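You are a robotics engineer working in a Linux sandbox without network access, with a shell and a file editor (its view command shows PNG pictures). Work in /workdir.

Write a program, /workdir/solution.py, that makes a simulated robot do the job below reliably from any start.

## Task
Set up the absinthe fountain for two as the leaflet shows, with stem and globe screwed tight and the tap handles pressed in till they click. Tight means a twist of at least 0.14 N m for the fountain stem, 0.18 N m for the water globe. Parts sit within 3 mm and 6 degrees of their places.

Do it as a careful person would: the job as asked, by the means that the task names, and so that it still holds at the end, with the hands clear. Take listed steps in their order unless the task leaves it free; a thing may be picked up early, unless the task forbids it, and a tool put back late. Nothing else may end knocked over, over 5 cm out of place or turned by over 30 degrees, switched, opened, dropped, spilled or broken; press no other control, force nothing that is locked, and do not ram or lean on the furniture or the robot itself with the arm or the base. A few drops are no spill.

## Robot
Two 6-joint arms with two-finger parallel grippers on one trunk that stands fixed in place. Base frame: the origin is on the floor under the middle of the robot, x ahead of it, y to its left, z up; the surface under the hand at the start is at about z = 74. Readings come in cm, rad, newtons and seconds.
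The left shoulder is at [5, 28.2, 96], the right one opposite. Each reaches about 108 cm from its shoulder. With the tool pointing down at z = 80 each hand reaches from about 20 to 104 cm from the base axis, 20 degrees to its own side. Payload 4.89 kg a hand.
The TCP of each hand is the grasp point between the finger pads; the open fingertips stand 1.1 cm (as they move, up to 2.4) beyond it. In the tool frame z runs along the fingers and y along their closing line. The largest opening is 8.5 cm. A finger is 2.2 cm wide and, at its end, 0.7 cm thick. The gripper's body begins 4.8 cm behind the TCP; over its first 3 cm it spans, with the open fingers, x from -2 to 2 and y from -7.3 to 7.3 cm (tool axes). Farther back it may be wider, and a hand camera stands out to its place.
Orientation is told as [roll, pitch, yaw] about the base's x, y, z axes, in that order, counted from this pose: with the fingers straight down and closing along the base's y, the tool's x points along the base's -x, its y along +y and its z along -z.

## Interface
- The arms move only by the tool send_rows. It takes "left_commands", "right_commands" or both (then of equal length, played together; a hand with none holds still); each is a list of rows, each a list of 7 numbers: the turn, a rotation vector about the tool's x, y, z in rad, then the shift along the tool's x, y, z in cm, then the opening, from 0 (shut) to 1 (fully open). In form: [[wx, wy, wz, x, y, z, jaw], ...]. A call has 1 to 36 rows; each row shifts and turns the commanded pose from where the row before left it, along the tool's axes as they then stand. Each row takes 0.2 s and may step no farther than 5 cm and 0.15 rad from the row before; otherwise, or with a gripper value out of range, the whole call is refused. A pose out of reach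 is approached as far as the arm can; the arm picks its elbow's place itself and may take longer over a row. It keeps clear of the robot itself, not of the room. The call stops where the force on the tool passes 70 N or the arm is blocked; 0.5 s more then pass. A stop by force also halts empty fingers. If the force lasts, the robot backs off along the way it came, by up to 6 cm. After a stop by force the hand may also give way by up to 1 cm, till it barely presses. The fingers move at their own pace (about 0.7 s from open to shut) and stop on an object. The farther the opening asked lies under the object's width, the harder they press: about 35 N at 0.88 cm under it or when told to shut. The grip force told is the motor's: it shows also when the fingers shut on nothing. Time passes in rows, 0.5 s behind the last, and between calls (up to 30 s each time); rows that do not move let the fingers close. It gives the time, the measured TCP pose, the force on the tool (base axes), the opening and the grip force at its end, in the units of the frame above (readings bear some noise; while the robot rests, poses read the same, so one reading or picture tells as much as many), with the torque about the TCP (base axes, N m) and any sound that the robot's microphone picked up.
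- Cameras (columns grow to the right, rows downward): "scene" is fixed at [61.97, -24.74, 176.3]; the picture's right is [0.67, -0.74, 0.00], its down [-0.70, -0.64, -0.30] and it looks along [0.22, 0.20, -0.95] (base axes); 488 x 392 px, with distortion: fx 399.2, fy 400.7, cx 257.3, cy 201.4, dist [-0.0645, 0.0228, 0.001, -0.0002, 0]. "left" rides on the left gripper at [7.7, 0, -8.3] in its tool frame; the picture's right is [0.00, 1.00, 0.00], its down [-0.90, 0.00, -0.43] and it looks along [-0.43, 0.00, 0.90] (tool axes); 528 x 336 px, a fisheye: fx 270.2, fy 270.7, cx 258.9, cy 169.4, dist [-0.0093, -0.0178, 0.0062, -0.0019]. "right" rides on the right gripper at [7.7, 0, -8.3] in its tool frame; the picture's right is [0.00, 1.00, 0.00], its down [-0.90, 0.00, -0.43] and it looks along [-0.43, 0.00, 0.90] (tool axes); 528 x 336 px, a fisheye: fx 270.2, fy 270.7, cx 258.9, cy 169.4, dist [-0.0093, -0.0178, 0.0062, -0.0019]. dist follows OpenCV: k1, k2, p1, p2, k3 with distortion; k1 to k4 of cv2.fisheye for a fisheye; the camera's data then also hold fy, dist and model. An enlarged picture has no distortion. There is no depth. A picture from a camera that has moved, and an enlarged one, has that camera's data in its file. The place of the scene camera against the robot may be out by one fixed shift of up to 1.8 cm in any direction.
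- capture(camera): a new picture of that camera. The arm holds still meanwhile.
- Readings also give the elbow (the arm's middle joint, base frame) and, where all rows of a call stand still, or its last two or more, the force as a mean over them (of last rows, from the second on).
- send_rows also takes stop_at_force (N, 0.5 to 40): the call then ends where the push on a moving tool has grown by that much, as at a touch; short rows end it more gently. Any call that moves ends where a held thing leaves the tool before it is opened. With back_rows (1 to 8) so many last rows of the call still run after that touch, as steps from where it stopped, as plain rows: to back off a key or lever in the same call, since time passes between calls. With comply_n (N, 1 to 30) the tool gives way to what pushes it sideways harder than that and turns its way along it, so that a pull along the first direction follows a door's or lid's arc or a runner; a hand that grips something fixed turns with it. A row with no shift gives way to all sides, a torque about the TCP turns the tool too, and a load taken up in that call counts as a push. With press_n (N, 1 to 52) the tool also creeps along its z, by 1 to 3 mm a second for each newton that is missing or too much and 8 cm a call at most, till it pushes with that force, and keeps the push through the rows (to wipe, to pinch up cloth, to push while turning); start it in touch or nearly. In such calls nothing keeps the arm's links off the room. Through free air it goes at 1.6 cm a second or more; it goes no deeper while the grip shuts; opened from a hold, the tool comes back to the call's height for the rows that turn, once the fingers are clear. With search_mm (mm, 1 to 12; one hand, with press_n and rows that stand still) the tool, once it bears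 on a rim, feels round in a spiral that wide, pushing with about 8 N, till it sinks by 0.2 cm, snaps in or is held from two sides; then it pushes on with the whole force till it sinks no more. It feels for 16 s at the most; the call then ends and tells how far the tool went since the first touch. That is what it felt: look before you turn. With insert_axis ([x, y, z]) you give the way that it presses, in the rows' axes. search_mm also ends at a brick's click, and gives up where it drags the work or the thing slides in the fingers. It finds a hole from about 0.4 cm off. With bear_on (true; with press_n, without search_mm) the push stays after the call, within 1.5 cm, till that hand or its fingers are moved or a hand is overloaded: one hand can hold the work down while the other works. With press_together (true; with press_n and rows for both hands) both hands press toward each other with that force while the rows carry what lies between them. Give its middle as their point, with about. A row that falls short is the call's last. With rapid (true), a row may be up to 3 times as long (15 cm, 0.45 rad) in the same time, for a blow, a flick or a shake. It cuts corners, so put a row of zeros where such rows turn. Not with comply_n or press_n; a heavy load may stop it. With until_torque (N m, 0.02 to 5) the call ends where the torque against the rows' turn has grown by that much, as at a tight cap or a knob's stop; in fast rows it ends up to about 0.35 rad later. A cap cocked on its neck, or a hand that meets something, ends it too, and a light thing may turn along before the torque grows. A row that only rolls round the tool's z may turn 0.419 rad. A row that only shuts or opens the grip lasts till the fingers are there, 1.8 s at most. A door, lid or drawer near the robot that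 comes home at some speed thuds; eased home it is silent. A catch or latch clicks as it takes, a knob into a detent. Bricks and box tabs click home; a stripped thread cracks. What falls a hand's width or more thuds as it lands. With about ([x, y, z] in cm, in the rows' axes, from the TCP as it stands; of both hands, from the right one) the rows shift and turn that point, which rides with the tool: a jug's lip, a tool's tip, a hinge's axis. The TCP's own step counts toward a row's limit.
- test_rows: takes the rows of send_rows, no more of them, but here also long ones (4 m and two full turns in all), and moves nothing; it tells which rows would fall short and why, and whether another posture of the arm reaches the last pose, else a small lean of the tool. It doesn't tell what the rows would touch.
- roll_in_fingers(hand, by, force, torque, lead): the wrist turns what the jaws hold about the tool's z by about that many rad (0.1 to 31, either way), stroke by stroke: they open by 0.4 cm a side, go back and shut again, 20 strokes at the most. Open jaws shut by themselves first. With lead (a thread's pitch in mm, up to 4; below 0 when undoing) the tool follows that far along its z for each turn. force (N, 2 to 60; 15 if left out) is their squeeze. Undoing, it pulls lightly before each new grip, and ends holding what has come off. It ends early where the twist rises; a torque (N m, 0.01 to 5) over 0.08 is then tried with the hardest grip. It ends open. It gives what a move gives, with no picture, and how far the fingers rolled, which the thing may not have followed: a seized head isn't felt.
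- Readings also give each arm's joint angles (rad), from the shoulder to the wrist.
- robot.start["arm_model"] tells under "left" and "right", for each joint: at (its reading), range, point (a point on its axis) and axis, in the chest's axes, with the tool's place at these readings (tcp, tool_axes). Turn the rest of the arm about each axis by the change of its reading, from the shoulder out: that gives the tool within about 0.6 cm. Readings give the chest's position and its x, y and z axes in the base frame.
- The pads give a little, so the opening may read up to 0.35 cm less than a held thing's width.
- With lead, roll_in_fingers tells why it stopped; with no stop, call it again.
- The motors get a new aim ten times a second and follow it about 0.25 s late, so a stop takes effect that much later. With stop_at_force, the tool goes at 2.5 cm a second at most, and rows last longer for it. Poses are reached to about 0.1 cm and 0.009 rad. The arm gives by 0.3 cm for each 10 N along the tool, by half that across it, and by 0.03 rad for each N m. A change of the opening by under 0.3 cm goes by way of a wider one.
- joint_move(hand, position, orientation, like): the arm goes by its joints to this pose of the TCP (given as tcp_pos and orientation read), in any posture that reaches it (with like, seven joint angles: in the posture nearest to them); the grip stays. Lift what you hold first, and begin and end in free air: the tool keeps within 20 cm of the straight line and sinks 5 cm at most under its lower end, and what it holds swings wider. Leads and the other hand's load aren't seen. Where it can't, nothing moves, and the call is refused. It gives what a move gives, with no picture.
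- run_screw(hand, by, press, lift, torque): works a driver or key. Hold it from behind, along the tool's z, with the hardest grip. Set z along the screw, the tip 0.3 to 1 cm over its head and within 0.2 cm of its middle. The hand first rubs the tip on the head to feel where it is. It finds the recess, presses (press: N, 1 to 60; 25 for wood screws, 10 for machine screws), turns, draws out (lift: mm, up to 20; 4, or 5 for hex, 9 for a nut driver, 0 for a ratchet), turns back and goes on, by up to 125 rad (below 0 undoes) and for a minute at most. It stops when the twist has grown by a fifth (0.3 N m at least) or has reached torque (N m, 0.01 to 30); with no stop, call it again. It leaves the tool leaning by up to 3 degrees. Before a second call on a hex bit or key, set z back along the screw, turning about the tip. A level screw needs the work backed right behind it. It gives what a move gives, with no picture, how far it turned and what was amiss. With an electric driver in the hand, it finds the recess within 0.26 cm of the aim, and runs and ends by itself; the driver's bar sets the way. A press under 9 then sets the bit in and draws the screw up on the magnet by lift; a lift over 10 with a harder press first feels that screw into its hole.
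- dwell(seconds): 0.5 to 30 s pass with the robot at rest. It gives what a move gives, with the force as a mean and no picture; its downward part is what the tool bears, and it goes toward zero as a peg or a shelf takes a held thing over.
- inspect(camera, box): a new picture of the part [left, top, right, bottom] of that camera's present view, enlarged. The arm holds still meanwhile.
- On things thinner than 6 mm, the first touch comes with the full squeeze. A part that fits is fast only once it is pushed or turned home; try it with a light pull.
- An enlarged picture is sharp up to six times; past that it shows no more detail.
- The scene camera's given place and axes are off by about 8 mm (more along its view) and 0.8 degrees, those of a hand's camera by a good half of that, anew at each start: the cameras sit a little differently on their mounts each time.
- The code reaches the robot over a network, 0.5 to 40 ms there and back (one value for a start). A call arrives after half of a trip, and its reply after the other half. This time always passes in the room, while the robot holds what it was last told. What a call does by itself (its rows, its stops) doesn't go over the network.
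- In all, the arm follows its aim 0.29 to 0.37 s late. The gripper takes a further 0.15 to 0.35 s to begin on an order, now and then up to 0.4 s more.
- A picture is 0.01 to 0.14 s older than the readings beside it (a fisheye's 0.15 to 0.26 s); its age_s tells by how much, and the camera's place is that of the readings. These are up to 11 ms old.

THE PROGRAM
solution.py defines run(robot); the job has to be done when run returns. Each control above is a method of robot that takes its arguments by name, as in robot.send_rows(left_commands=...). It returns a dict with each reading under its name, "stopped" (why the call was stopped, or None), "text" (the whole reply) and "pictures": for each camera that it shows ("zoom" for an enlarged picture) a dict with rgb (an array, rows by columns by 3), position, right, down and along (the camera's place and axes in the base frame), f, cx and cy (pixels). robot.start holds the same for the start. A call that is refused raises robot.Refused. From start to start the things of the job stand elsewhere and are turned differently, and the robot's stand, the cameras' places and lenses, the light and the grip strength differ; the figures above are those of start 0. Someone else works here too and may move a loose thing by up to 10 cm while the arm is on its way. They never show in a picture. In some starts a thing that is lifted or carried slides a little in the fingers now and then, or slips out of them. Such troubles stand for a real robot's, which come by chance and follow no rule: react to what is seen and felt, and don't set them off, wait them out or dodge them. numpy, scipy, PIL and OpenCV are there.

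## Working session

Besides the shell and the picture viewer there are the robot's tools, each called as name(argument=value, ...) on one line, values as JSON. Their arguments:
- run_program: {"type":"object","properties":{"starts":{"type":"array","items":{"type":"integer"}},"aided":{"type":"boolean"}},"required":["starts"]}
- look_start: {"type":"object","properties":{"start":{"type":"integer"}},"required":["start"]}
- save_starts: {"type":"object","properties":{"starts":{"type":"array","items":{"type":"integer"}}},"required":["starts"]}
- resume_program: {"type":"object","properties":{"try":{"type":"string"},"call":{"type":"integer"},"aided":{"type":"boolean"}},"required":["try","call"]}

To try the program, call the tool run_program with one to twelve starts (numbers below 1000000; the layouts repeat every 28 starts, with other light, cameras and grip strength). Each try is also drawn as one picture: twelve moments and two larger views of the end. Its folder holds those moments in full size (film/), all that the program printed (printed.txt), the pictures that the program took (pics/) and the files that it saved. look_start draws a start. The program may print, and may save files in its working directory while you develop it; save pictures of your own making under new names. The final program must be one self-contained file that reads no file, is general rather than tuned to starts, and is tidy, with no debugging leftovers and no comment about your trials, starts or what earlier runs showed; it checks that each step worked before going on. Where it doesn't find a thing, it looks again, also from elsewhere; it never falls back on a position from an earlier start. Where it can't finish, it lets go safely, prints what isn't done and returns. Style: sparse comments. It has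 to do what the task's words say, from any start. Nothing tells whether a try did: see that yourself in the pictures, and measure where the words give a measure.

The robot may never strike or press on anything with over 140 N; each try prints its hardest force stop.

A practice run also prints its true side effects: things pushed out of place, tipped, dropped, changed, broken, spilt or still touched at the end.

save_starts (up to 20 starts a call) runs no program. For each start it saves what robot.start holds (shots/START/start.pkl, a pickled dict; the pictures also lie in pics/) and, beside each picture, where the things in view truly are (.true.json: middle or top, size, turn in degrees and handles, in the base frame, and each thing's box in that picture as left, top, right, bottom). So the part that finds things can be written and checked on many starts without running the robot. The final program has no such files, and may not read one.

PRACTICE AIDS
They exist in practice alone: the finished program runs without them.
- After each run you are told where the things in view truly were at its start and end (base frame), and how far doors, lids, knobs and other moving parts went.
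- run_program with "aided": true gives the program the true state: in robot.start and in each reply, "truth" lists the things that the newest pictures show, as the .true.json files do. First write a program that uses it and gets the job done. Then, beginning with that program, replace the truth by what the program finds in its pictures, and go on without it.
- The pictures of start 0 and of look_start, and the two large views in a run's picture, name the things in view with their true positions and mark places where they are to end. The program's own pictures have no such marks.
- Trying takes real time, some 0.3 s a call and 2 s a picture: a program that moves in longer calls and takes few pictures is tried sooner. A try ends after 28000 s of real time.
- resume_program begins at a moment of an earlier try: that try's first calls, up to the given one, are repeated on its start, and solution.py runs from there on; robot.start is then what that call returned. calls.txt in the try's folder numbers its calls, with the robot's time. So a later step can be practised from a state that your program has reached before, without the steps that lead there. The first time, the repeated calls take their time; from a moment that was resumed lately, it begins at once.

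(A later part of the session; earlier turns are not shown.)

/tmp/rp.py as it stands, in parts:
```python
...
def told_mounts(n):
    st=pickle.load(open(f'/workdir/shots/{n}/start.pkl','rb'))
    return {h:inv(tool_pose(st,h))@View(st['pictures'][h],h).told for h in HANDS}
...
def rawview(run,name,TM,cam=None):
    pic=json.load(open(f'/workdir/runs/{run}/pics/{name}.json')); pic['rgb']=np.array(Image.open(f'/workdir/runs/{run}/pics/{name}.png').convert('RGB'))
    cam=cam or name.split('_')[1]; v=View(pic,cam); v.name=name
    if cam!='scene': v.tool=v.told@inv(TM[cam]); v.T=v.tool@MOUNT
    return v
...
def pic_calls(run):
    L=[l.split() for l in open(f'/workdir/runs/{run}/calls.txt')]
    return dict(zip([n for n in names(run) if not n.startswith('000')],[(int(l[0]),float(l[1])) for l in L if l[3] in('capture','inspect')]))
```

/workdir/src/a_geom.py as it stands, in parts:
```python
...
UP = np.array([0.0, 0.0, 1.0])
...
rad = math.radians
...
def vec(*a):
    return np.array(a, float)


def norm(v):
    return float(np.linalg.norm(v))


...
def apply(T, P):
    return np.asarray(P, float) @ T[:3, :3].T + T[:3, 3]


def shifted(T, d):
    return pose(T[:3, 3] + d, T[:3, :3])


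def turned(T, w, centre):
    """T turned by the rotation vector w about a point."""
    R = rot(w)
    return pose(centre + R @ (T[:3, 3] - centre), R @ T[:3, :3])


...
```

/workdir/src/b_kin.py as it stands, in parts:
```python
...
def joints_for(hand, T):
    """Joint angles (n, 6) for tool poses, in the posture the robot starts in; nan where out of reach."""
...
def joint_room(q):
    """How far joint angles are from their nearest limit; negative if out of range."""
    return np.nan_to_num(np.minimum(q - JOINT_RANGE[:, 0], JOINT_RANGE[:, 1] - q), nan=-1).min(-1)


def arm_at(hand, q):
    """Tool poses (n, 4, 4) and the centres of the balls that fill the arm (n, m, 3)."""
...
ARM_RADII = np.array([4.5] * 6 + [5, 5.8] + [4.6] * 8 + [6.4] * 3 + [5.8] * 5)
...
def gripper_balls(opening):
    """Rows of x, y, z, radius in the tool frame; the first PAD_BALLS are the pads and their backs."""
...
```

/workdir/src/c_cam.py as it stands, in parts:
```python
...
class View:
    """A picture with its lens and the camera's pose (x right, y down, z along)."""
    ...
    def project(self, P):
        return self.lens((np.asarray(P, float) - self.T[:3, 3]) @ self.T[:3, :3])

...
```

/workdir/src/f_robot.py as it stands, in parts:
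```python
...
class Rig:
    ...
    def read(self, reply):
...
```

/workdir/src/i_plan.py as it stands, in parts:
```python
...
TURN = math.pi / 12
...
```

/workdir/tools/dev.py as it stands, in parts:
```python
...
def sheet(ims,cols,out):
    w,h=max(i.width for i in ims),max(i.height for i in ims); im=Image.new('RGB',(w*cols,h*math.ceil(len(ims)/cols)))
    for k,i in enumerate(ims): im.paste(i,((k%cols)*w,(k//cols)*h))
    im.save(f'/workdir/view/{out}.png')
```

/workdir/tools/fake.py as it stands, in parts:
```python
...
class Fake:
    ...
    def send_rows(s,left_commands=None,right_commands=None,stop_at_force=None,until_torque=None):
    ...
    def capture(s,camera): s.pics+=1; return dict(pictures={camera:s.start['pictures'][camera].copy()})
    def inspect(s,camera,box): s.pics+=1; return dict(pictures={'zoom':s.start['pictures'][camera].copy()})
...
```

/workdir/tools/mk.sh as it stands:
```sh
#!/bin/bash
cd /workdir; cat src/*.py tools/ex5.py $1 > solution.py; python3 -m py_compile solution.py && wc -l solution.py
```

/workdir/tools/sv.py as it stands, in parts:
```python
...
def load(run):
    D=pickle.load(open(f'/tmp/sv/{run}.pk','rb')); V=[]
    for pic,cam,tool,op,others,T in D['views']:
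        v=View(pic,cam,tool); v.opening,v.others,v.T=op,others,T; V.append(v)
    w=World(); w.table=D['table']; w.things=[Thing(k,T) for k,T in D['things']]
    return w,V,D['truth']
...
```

View /workdir/runs/033_start66/film.png

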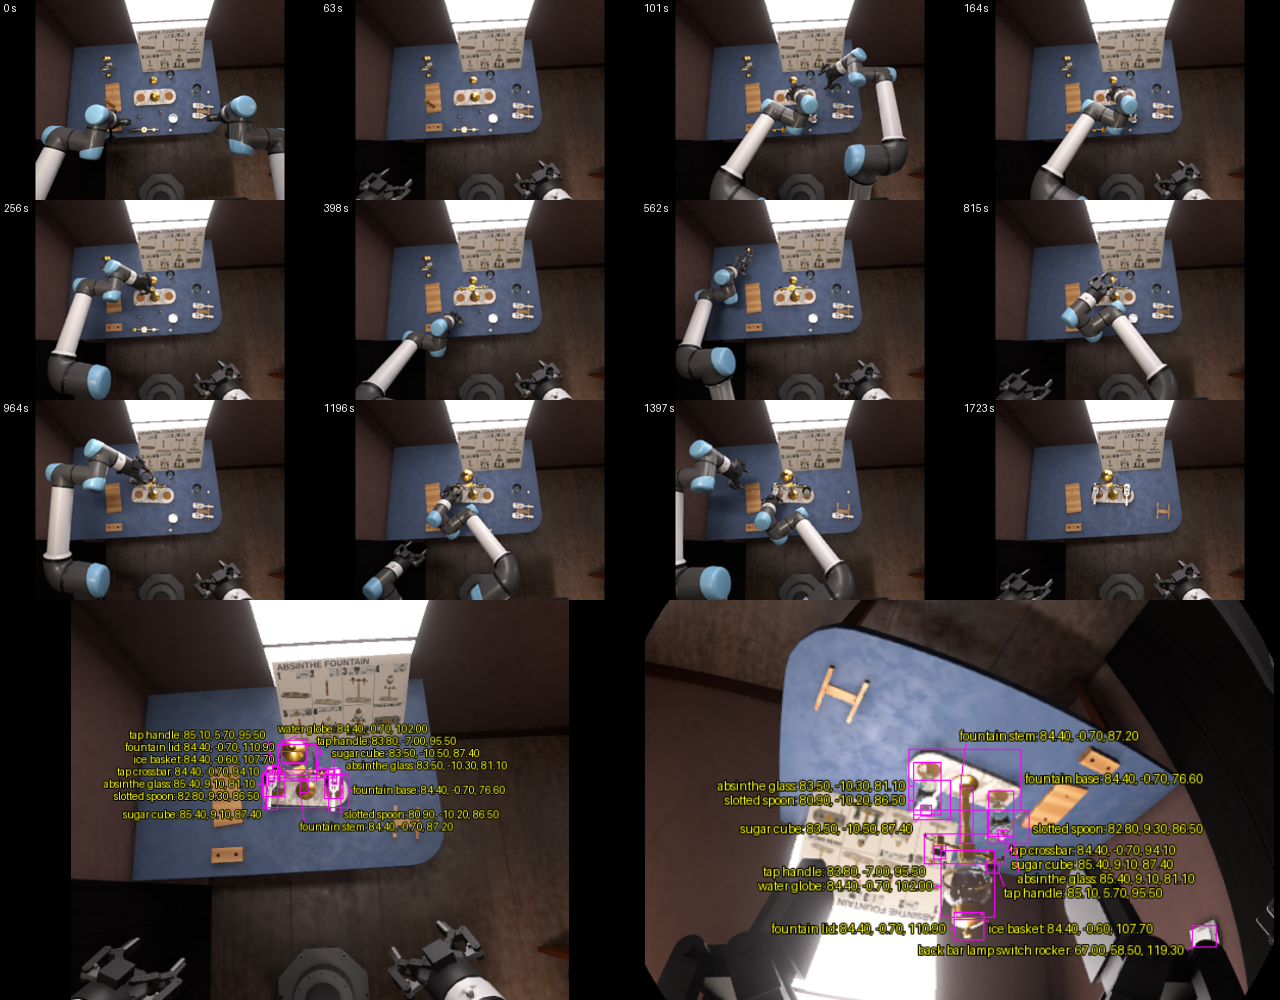

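View /workdir/runs/033_start70/film.png

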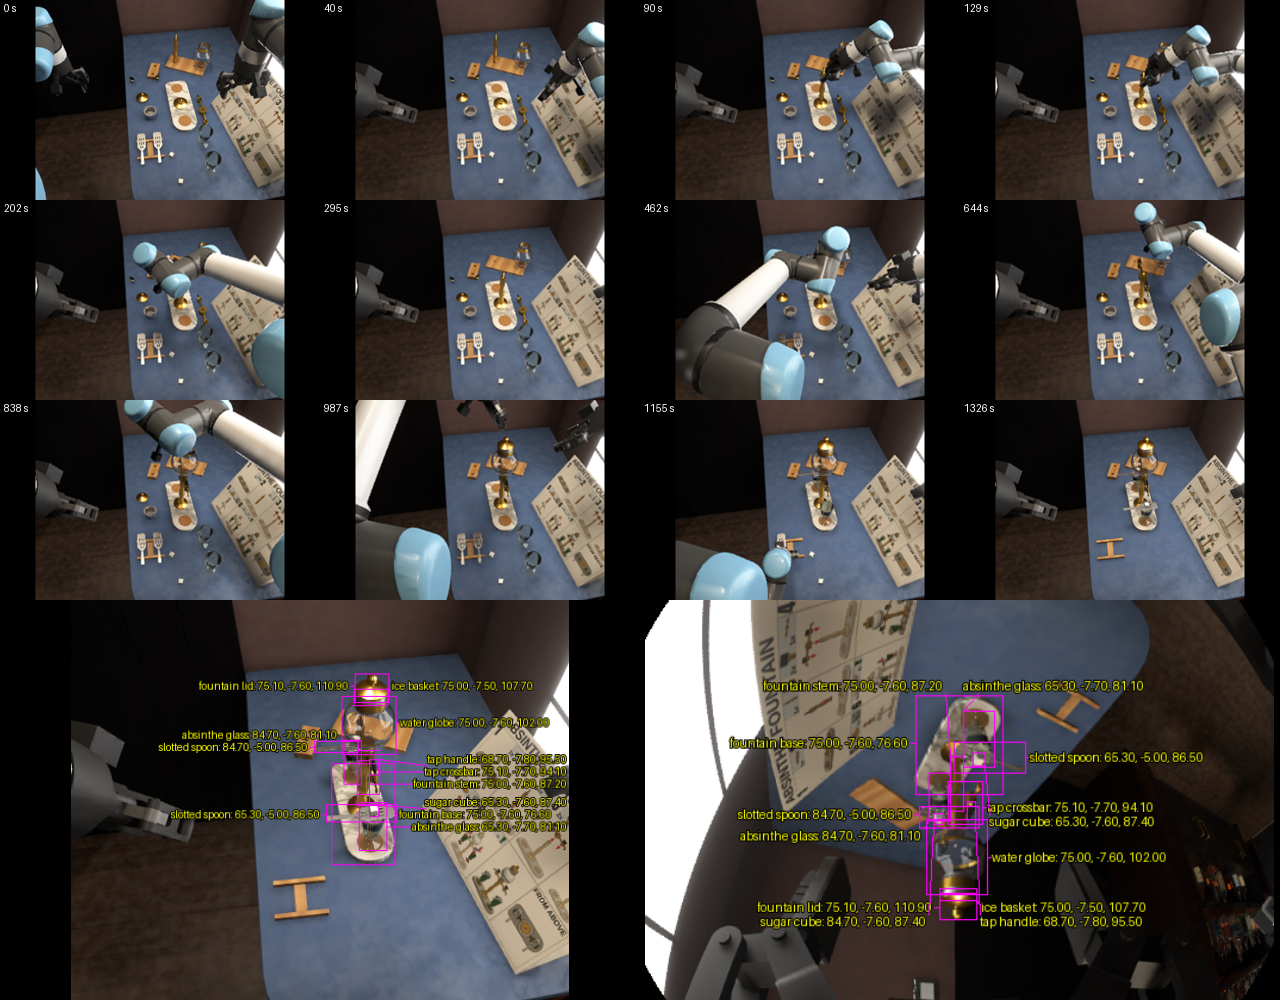

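```bash
cd /workdir; export OMP_NUM_THREADS=1; cat src/b_kin.py; sed -n 113,146p src/e_world.py; cat > /tmp/c1.py <<'E'
exec(open('/tmp/rp.py').read())
run='033_start66'; TM=told_mounts(0); PC=pic_calls(run)
L=[(n,c) for n,c in PC.items() if 305<c[0]<386]; print(L)
n=[n for n,c in L if c[0]==322][0]; v=rawview(run,n,TM,'right'); T=v.tool; print(T, math.degrees(math.acos(-T[2,2])))
for k in range(11):
    P=turned(T,-k*TURN*UP,vec(83,-2,0)); q=joints_for('right',P); print(k*15,q[0],joint_room(q))
F=[f'/workdir/runs/{run}/film/07_815s.png']+[f'/workdir/runs/{run}/pics/{n}.png' for n,c in L if c[0] in (321,322,373,379,380)]
sheet([Image.open(f).convert('RGB') for f in F],3,'m66')
E
timeout 100 python /tmp/c1.py
```

```text
# ---------------------------------------------------------------- the arm's kinematics and bulk

UPPER_ARM, FOREARM, WRIST, TOOL = 42.5, 39.22, 10.0, 24.21
SHOULDER_SIDE, WRIST_SIDE = 13.8, 13.4
JOINT_RANGE = np.array([[-2.9, 2.9], [-1.6, 1.9], [0.14, 2.8], [-1.1, 4.7], [0.3, 2.85], [-3.02, 3.02]])
FULL_OPENING = 8.5


def side_of(hand):
    return 1 if hand == "left" else -1


def other(hand):
    return "right" if hand == "left" else "left"


def arm_foot(hand):
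    return vec(6, 42 * side_of(hand), 96)


def arm_plane(bearing):
    u = np.stack([np.cos(bearing), np.sin(bearing), 0 * bearing], 1)
    return u, np.cross(UP, u)


def joints_for(hand, T):
    """Joint angles (n, 6) for tool poses, in the posture the robot starts in; nan where out of reach."""
    T = np.asarray(T).reshape(-1, 4, 4)
    s = side_of(hand)
    x, z = T[:, :3, 0], T[:, :3, 2]
    d = T[:, :3, 3] - TOOL * z - arm_foot(hand)
    with np.errstate(invalid="ignore", divide="ignore"):
        bearing = np.arctan2(d[:, 1], d[:, 0]) + s * np.arcsin(WRIST_SIDE / np.hypot(d[:, 0], d[:, 1]))
        u, n = arm_plane(bearing)
        a5 = unit(np.cross(z, n))
        r, h = ((d - WRIST * a5) * u).sum(1), d[:, 2] - WRIST * a5[:, 2]
        q3 = np.arccos((r * r + h * h - UPPER_ARM ** 2 - FOREARM ** 2) / (2 * UPPER_ARM * FOREARM))
        q2 = np.arctan2(r, h) - np.arctan2(FOREARM * np.sin(q3), UPPER_ARM + FOREARM * np.cos(q3))
        q4 = wrap(q2 + q3 - np.arctan2(-a5[:, 2], (a5 * u).sum(1)) - 1.8) + 1.8
        q5 = math.pi / 2 + s * np.arcsin(np.clip((z * n).sum(1), -1, 1))
        q6 = s * np.arctan2((np.cross(a5, x) * z).sum(1), -(a5 * x).sum(1))
    return np.stack([-s * bearing, q2, q3, q4, q5, q6], 1)


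def joint_room(q):
    """How far joint angles are from their nearest limit; negative if out of range."""
    return np.nan_to_num(np.minimum(q - JOINT_RANGE[:, 0], JOINT_RANGE[:, 1] - q), nan=-1).min(-1)


def arm_at(hand, q):
    """Tool poses (n, 4, 4) and the centres of the balls that fill the arm (n, m, 3)."""
    s, foot = side_of(hand), arm_foot(hand)
    u, n = arm_plane(-s * q[:, 0])
    sin, cos = (lambda a: np.sin(a)[:, None]), (lambda a: np.cos(a)[:, None])
    elbow = foot + UPPER_ARM * (sin(q[:, 1]) * u + cos(q[:, 1]) * UP)
    w1 = elbow + FOREARM * (sin(q[:, 1] + q[:, 2]) * u + cos(q[:, 1] + q[:, 2]) * UP)
    t = q[:, 1] + q[:, 2] - q[:, 3]
    a5 = cos(t) * u - sin(t) * UP
    z = sin(q[:, 4]) * np.cross(n, a5) - s * cos(q[:, 4]) * n
    x = -cos(q[:, 5]) * a5 + s * sin(q[:, 5]) * np.cross(z, a5)
    w2 = w1 - s * WRIST_SIDE * n
    w3 = w2 + WRIST * a5
    T = np.tile(np.eye(4), (len(q), 1, 1))
    T[:, :3] = np.stack([x, np.cross(z, x), z, w3 + TOOL * z], 2)
    inward = -s * n
    balls = [w1 + (elbow - w1) * k / 8 for k in range(8)]
    balls += [w1 - 2 * inward, w1 + 6.5 * inward, w2, w2 - 2.5 * a5, w2 + 5 * a5, w3, w3 - 2.5 * z, w3 + 4.5 * z]
    balls += [elbow + k * inward for k in (0, 7, 14.5)]
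    balls += [elbow + (foot - elbow) * k / 7 + SHOULDER_SIDE * inward for k in range(1, 6)]
    return T, np.stack(balls, 1)


ARM_RADII = np.array([4.5] * 6 + [5, 5.8] + [4.6] * 8 + [6.4] * 3 + [5.8] * 5)


def fingertip(opening):
    """How far the fingertips stand beyond the TCP."""
    return 2.43 - 5.715 + math.sqrt(5.715 ** 2 - (opening / 2 - 0.55) ** 2)


@functools.cache
def gripper_balls(opening):
    """Rows of x, y, z, radius in the tool frame; the first PAD_BALLS are the pads and their backs."""
    a, tip = opening / 2, fingertip(opening)
    pad = [(x, a + 0.33, tip - 0.33 - z, 0.33) for x in (-0.77, 0, 0.77) for z in (0, 1, 2, 3.1)]
    pad += [(x, a + 0.75, tip - z, 0.65) for x in (-0.3, 0.3) for z in (1.25, 2.4, 3.5)]
    inner, outer = vec(a + 0.7, tip - 4.5), vec(a + 2.6, tip - 5.1)
    knuckle = vec(5.8 + 0.2 * a, -6.5 - 0.45 * a)
    links = [inner, (inner + outer) / 2, outer, (outer + knuckle) / 2, knuckle, 0.6 * inner + 0.4 * vec(1.3, -8)]
    links = [(x, y, z, 0.85) for y, z in links for x in (-1, 1)] + [(0, 1.8, -7.6, 2), (0, 3.6, -9, 2)]
    body = [(0, 0, -6.7, 1.85), (2.7, 0, -10.7, 1.2), (7.9, 0, -10.2, 2), (5.2, 0, -11.5, 1.1), (0, 0, -12.3, 3.9),
            (0, 0, -16, 4), (-4.7, 0, -9.6, 2), (-4.7, 0, -11.3, 2)]
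    mirror = [1, -1, 1, 1]
    return np.vstack([pad, np.multiply(pad, mirror), links, np.multiply(links, mirror), body])


PAD_BALLS = 36


def gripper_parts(T, opening):
    """The gripper's balls at a tool pose, in groups whose hulls cover it."""
    balls = gripper_balls(opening)
    balls = np.c_[apply(T, balls[:, :3]), balls[:, 3] + np.where(np.arange(len(balls)) < PAD_BALLS, 0.12, 0.35)]
    return [*np.split(balls[:PAD_BALLS], 2), *balls[PAD_BALLS:, None]]
    def touching(self, thing):
        """The thing and those it stands on or against."""
        skin = thing.skin()
        return [thing] + [t for t in self.standing() if t is not thing and t.distance(skin, 0.4).min() < 0.4]

    def slack(self, hand, q, opening, skip=(), load=None, near=None):
        """Room left round arm, gripper and load (points in the tool frame), up to ROOMY, for each posture.
        The pads need no room to speak of from the table and the near things."""
        T, arm = arm_at(hand, q)
        balls = gripper_balls(opening)
        grip = balls[:, :3] @ T[:, :3, :3].transpose(0, 2, 1) + T[:, None, :3, 3]
        P = np.concatenate([grip, arm], 1)
        radii = np.r_[balls[:, 3] + np.where(np.arange(len(balls)) < PAD_BALLS, 0.05, 0.2), ARM_RADII + 1]
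        limit = np.tile(radii + ROOMY, len(q))
        far = [t for t in self.standing() if t not in skip and t not in (near or ())]
        room = (self.distance(P.reshape(-1, 3), limit, far, near is None).reshape(len(q), -1) - radii).min(1)
        if near is not None:
            d = self.distance(P.reshape(-1, 3), limit, [t for t in near if t not in skip]).reshape(len(q), -1) - radii
            room = np.minimum(room, np.minimum(20 * d[:, :PAD_BALLS].min(1), 2 * d[:, PAD_BALLS:].min(1)))
        own = np.linalg.norm(arm[:, :7, None] - grip[:, None, -8:], axis=-1) - balls[-8:, 3]
        room = np.minimum(room, own.min((1, 2)) - 4)
        if load is not None:
            Q = load @ T[:, :3, :3].transpose(0, 2, 1) + T[:, None, :3, 3]
            d = self.distance(Q.reshape(-1, 3), np.full(Q.size // 3, ROOMY), far)
            room = np.minimum(room, d.reshape(len(q), -1).min(1) - 0.1)
            P, radii = np.concatenate([P, Q[:, ::8]], 1), np.r_[radii, np.ones(Q[:, ::8].shape[1])]
        P, radii = P[:, PAD_BALLS - 1:], radii[PAD_BALLS - 1:]
        for normal, wall in zip(self.table[:3, :2].T, TABLE_SIZE / 2 + [1.5, 0]):
            wall = max(wall + normal @ self.table[:3, 3], normal @ arm_foot(hand) + 9.5)
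            room = np.minimum(room, 2.5 * (wall - P @ normal - radii).min(1))
        centres, sizes = self.arms[other(hand)].bulk()
        apart = (distance.cdist(centres, P.reshape(-1, 3)) - sizes[:, None]).min(0).reshape(len(q), -1) - radii
        return np.minimum(np.minimum(room, apart.min(1) - self.arms_apart), ROOMY)

[('352_zoom', (308, 683.8)), ('360_zoom', (315, 706.1)), ('361_right', (316, 706.1)), ('366_zoom', (321, 712.3)), ('367_right', (322, 712.3)), ('422_left', (373, 825.2)), ('423_right', (374, 825.2)), ('424_zoom', (375, 825.2)), ('425_zoom', (376, 825.3)), ('428_zoom', (379, 833.5)), ('429_zoom', (380, 833.5)), ('433_zoom', (384, 846.2))]
[[ -0.166  -0.869   0.467  82.843]
 [ -0.336   0.495   0.801  -1.59 ]
 [ -0.927  -0.024  -0.374 110.196]
 [  0.      0.      0.      1.   ]] 68.02675014562332
0 [ 0.114  0.688  1.355  3.021  0.733 -0.49 ] [0.433]
15 [ 0.178  0.656  1.432  3.203  1.017 -0.278] [0.717]
30 [ 0.261  0.645  1.458  3.279  1.332 -0.124] [1.032]
45 [0.352 0.665 1.425 3.276 1.658 0.01 ] [1.192]
60 [0.437 0.715 1.332 3.198 1.978 0.15 ] [0.872]
75 [0.506 0.788 1.188 3.034 2.274 0.323] [0.576]
90 [0.552 0.869 1.006 2.739 2.528 0.585] [0.322]
105 [0.576 0.947 0.779 2.195 2.709 1.037] [0.141]
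120 [0.58    nan   nan   nan 2.754 1.704] [-1.]
135 [0.567   nan   nan   nan 2.654 2.252] [-1.]
150 [0.541   nan   nan   nan 2.487 2.563] [-1.]
```

View /workdir/view/m66.png

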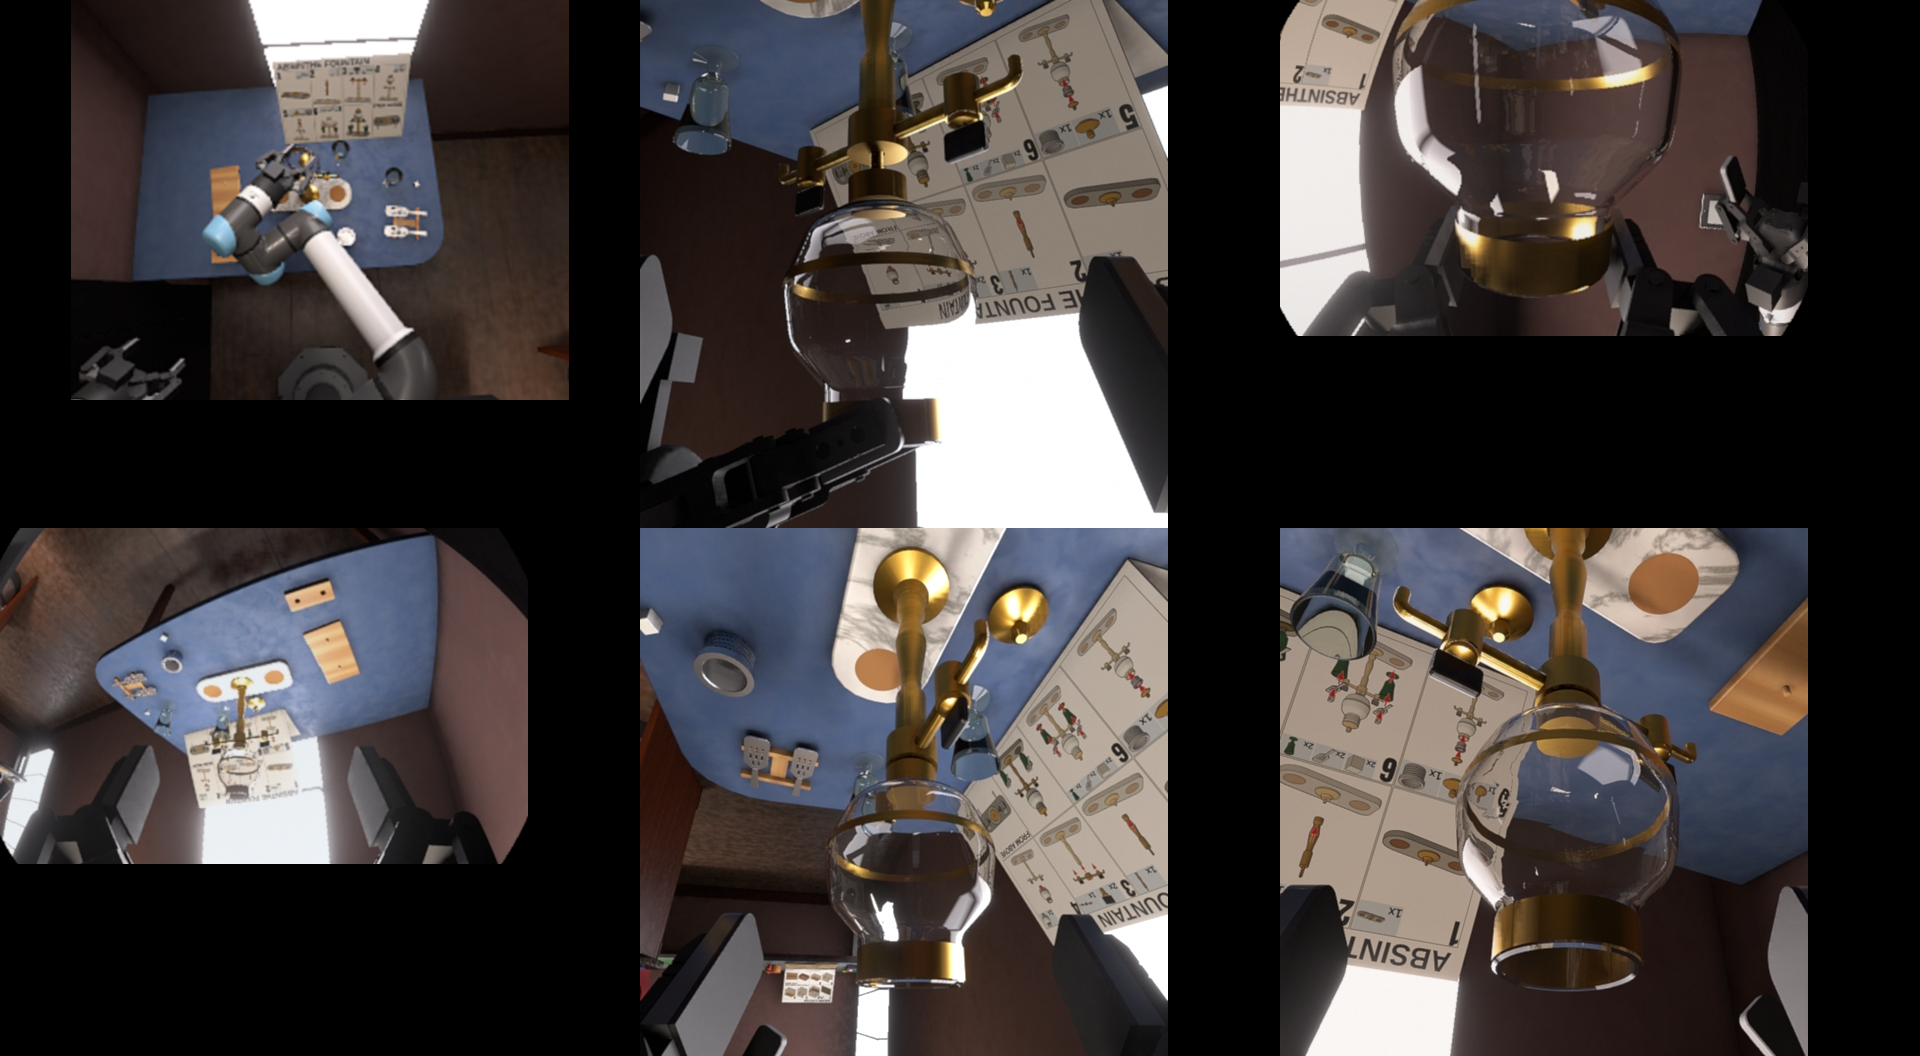

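```bash
cd /workdir; export OMP_NUM_THREADS=1; cat > /tmp/c2.py <<'E'
exec(open('/tmp/rp.py').read())
T=rawview('033_start66','367_right',told_mounts(0),'right').tool; T=shifted(T,-1.0*UP)
for a in (0,45,60,75,85,90,95,100,103,105,107,110):
    P=turned(T,-rad(a)*UP,vec(83,-2,0)); q=joints_for('right',P); Tt,arm=arm_at('right',q); out=[]
    for op in (5.8,8.5):
        b=gripper_balls(op); G=apply(P,b[:,:3]); d=np.linalg.norm(arm[0,:10,None]-G[None],axis=-1)-b[:,3]-ARM_RADII[:10,None]
        i,j=np.unravel_index(np.nan_to_num(d).argmin(),d.shape); out.append((round(float(d.min()),2),int(i),b[j,:3].round(1).tolist()))
    print(a,q[0],out)
E
timeout 100 python /tmp/c2.py; sed -n 170,214p src/e_world.py; python - <<'E'
import pickle
st=pickle.load(open('/workdir/shots/0/start.pkl','rb')); print(st['arm_model']['right']); print([k for k in st])
E
cat > tools/ex10.py <<'E'
def run(robot):
    def show(r):
        print({k:v for k,v in r.items() if k.startswith('right') or k in('time','stopped')})
        print([l for l in r['text'].split('\n') if l and not l.startswith(('left','right','time','chest','truth','- ','Truth'))][:4])
    def truth():
        t=robot.capture(camera='scene').get('truth',[]); print([(u['name'],u['centre'],u['yaw'],u['tilt']) for u in t if u['name'].split()[-1] in('base','globe')])
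    show(robot.start); truth(); robot.capture(camera='left'); robot.capture(camera='right')
    v=View(robot.capture(camera='scene')['pictures']['scene'],'scene'); c=v.project(vec(*robot.start['right_tcp_pos'])+vec(-8,4,0))
    robot.inspect(camera='scene',box=[int(x) for x in (c[0]-80,c[1]-80,c[0]+80,c[1]+80)])
    v=View(robot.capture(camera='left')['pictures']['left'],'left'); c=v.project(vec(*robot.start['right_tcp_pos'])+vec(-8,4,0))
    with contextlib.suppress(Exception): robot.inspect(camera='left',box=[max(int(x),0) for x in (c[0]-110,c[1]-110,c[0]+110,c[1]+110)])
    show(robot.send_rows(right_commands=[[0,0,0,0,0,0,1.0]])); truth(); robot.capture(camera='left')
E
bash tools/mk.sh tools/ex10.py
```

```text
0 [ 0.114  0.7    1.364  3.041  0.733 -0.49 ] [(8.7, 9, [0.0, 0.0, -16.0]), (8.7, 9, [0.0, 0.0, -16.0])]
45 [0.352 0.677 1.433 3.296 1.658 0.01 ] [(5.72, 9, [0.0, 0.0, -16.0]), (5.72, 9, [0.0, 0.0, -16.0])]
60 [0.437 0.726 1.341 3.218 1.978 0.15 ] [(4.44, 9, [0.0, 0.0, -16.0]), (4.44, 9, [0.0, 0.0, -16.0])]
75 [0.506 0.798 1.197 3.053 2.274 0.323] [(3.31, 9, [0.0, 0.0, -16.0]), (3.31, 9, [0.0, 0.0, -16.0])]
85 [0.539 0.852 1.08  2.876 2.449 0.483] [(2.71, 9, [0.0, 0.0, -16.0]), (2.71, 9, [0.0, 0.0, -16.0])]
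90 [0.552 0.878 1.017 2.758 2.528 0.585] [(2.46, 9, [0.0, 0.0, -16.0]), (2.0, 8, [1.0, -6.6, -8.4])]
95 [0.562 0.903 0.951 2.614 2.599 0.708] [(1.65, 8, [1.0, -6.4, -7.8]), (1.15, 8, [1.0, -6.6, -8.4])]
100 [0.57  0.927 0.879 2.436 2.66  0.857] [(1.02, 8, [1.0, -6.4, -7.8]), (0.53, 8, [1.0, -6.6, -8.4])]
103 [0.574 0.942 0.831 2.31  2.691 0.961] [(0.8, 8, [1.0, -6.4, -7.8]), (0.33, 8, [1.0, -6.6, -8.4])]
105 [0.576 0.953 0.795 2.216 2.709 1.037] [(0.6, 8, [-1.0, -6.4, -7.8]), (0.13, 8, [-1.0, -6.6, -8.4])]
107 [0.577 0.965 0.754 2.115 2.724 1.117] [(0.38, 8, [-1.0, -6.4, -7.8]), (-0.09, 8, [-1.0, -6.6, -8.4])]
110 [0.579 0.988 0.682 1.947 2.742 1.246] [(0.23, 8, [-1.0, -6.4, -7.8]), (-0.23, 8, [-1.0, -6.6, -8.4])]
    def route(self, hand, start, goal, opening, load=None, skip=()):
        """Postures from one tool pose to another, joined by free straight moves of the joints."""
        ends = [start, goal]
        poses = list(ends)
        for T in ends:
            back = -unit(T[:3, 2] * [1, 1, 0] + [1e-3, 0, 0])
            poses += [shifted(T, up * UP + out * back) for up, out in RETREATS]
            poses += [shifted(T, 5 * UP + 9 * side * np.cross(back, UP)) for side in (1, -1)]
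        rng = np.random.default_rng(self.seed)
        for _ in range(70):
            bearing = rng.uniform(-1.1, 0.3) * side_of(hand)
            p = arm_foot(hand) + rng.uniform(45, 90) * heading(bearing) + rng.uniform(2, 34) * UP
            poses.append(pose(p, tool_axes(bearing + rng.normal(0, 0.7), rng.uniform(0, 1.1), rng.normal(0, 0.7))))
        q = joints_for(hand, np.array(poses))
        if np.isnan(q[:2]).any():
            return None
        q = q[np.r_[True, True, joint_room(q[2:]) > 0.05]]
        room = self.slack(hand, q, opening, skip, load)
        T = arm_at(hand, q)[0]

        def wanted(T):
            ramps = [room[k] + 0.25 * np.linalg.norm(T[:, :3, 3] - ends[k][:3, 3], axis=1) - 0.25 for k in (0, 1)]
            return np.minimum(np.minimum(*ramps), ROOMY - 0.5)

        keep = room >= wanted(T)
        q, T = q[keep], T[keep]
        cost = distance.cdist(T[:, :3, 3], T[:, :3, 3]) + 22 * distance.cdist(q, q) + 12
        free = set()
        for _ in range(250):
            before = csgraph.dijkstra(cost, indices=0, return_predecessors=True)[1]
            if before[1] < 0:
                return None
            path = [1]
            while path[0]:
                path.insert(0, before[path[0]])
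            for a, b in zip(path, path[1:]):
                if (a, b) not in free:
                    way = np.linspace(q[a], q[b], max(4, int(cost[a, b] / 2.2)))
                    if (self.slack(hand, way, opening, skip, load) < wanted(arm_at(hand, way)[0])).any():
                        cost[a, b] = cost[b, a] = 0
                        break
                    free.add((a, b))
            else:
                return q[path]
        return None
{'at': [0.07191, 0.27175, 0.0, 1.63049, 1.90223, 1.5708, 0.07208], 'range': [[-2.96706, 2.96706], [-1.65806, 1.95477], [0.0, 0.0], [0.03491, 2.86234], [-1.15192, 4.76475], [-2.96706, 2.96706], [-3.05433, 3.05433]], 'point': [[6.0, -42.0, 0.0], [5.01, -28.24, 0.0], [5.01, -28.24, 0.0], [17.33, -40.48, 40.94], [54.3, -37.82, 28.19], [53.39, -25.15, 28.19], [63.36, -24.43, 18.19]], 'axis': [[0.0, 0.0, 1.0], [-0.0719, 0.9974, 0.0], [0.0, 0.0, 0.0], [-0.0719, 0.9974, 0.0], [0.0719, -0.9974, 0.0], [-0.9974, -0.0719, -0.0001], [0.0001, 0.0, -1.0]], 'slides': [False, False, False, False, False, False, False], 'tcp': [63.36, -24.43, 3.98], 'tool_axes': [[-1.0, 0.0, -0.0001], [0.0, 1.0, 0.0], [0.0001, 0.0, -1.0]]}
['stopped', 'text', 'time', 'left_tcp_pos', 'left_orientation', 'left_ft_force', 'left_ft_torque', 'left_gripper_width', 'left_gripper_force', 'left_joint angles', 'left_elbow', 'right_tcp_pos', 'right_orientation', 'right_ft_force', 'right_ft_torque', 'right_gripper_width', 'right_gripper_force', 'right_joint angles', 'right_elbow', 'chest position', 'chest axes', 'pictures', 'arm_model']
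2617 solution.py
```

resume_program(try="033_start66", call=368, aided=true)

```text
start 66: the program ran to its end; ended at 818 s after 10 calls; force stops 1, the hardest at 525 N; side effects: ab globe is still touched; ab globe does not stay where it was left; picture: runs/034_start66/film.png
truly, at the start (base frame, cm): fountain base middle [83.0, -2.0, 76.6], turned -90.0 degrees; tap crossbar middle [61.3, 5.8, 75.1], turned 87.0 degrees; ice basket middle [67.3, -13.4, 75.9], turned 163.0 degrees; fountain lid middle [95.4, -1.2, 76.0], turned -6.0 degrees; absinthe glass middle [84.9, -29.7, 79.3], turned -134.0 degrees; slotted spoon middle [68.0, -33.4, 75.3], turned -98.0 degrees; sugar cube middle [60.1, -11.3, 74.8], turned -155.0 degrees; absinthe glass middle [95.4, -13.3, 79.3], turned -97.0 degrees; slotted spoon middle [74.8, -34.4, 75.3], turned -98.0 degrees; sugar cube middle [84.3, -39.1, 74.8], turned 112.0 degrees; fountain stem middle [78.0, 26.4, 84.3], turned 6.0 degrees; tap handle middle [70.1, 9.5, 75.9], turned 155.0 degrees; tap handle middle [72.3, -5.0, 75.9], turned 13.0 degrees; water globe middle [105.9, 30.3, 79.0], turned -141.0 degrees; drying block middle [63.8, 26.0, 75.0], turned -90.0 degrees; spoon rest middle [71.4, -34.1, 74.6], turned -98.0 degrees
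truly, at the end (base frame, cm): fountain base middle [82.9, -1.6, 76.9], turned -92.0 degrees; tap crossbar middle [83.9, -1.7, 94.4], turned 88.0 degrees; ice basket middle [67.3, -13.4, 75.9], turned 163.0 degrees; fountain lid middle [95.4, -1.2, 76.0], turned -6.0 degrees; absinthe glass middle [84.9, -29.7, 79.3], turned -134.0 degrees; slotted spoon middle [68.0, -33.4, 75.3], turned -98.0 degrees; sugar cube middle [60.1, -11.3, 74.8], turned -155.0 degrees; absinthe glass middle [95.4, -13.3, 79.3], turned -97.0 degrees; slotted spoon middle [74.8, -34.4, 75.3], turned -98.0 degrees; sugar cube middle [84.3, -39.1, 74.8], turned 112.0 degrees; fountain stem middle [83.5, -1.6, 87.4], turned 29.0 degrees; tap handle middle [83.8, -8.1, 95.8], turned 88.0 degrees; water globe middle [84.4, -1.7, 102.6], turned 156.0 degrees; leaflet middle [112.2, -14.9, 87.3], turned -89.0 degrees; back bar lamp switch rocker middle [67.0, 58.5, 119.3], turned to 7.0 degrees (shut -7.0, open 7.0); peg board middle [84.4, 27.0, 75.1], turned -85.0 degrees
truly, parts that move: back bar lamp switch rocker turns from -7 (shut) to 7 (open) degrees: 7 at the start, 7 to 7 on the way, 7 at the end
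{'stopped': None, 'time': 814.7, 'right_tcp_pos': [82.71, -1.76, 109.02], 'right_orientation': [-0.049, -1.191, -0.588], 'right_ft_force': [-3.7, -1.7, -0.1], 'right_ft_torque': [0.06, 0.07, 0.06], 'right_gripper_width': 5.64, 'right_gripper_force': 29.6, 'right_joint angles': [0.572, 0.901, 0.0, 0.955, 2.573, 2.627, 0.763], 'right_elbow': [33.47, -23.35, 122.58], 'right hand out of reach, approached as far as the arm can': "row 23 (row 23: the arm would meet the robot's body; short by 0.1 cm and 0.052 rad)", "right joints allow a turn about the tool's z of": [0.0, -2.443]}
[]
[('fountain base', [82.7, -1.8, 76.6], -91.0, 0), ('water globe', [82.8, -1.8, 102.3], 143.0, 0)]
{'stopped': 'stopped in row 1 (right hand): the force on the tool passed its limit at 525 N (the readings are from after the stop); the commanded pose is now the measured one', 'time': 818.0, 'right_tcp_pos': [86.03, -2.81, 107.54], 'right_orientation': [-0.064, -1.285, -0.775], 'right_ft_force': [138.2, -32.8, 24.4], 'right_mean force': [13.57, 2.26, -0.01], 'right_ft_torque': [-0.85, -2.65, 1.1], 'right_gripper_width': 6.4, 'right_gripper_force': 0.1, 'right_joint angles': [0.559, 1.091, 0.0, 0.646, 2.25, 2.808, 1.011], 'right_elbow': [37.76, -21.52, 115.72], "right joints allow a turn about the tool's z of": [2.094, -2.443]}
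['stops so far: 1, the hardest at 525 N', 'stopped in row 1 (right hand): the force on the tool passed its limit at 525 N (the readings are from after the stop); the commanded pose is now the measured one']
[('fountain base', [82.9, -1.6, 76.9], -92.0, 3), ('water globe', [84.4, -1.7, 102.6], 155.0, 4)]
```

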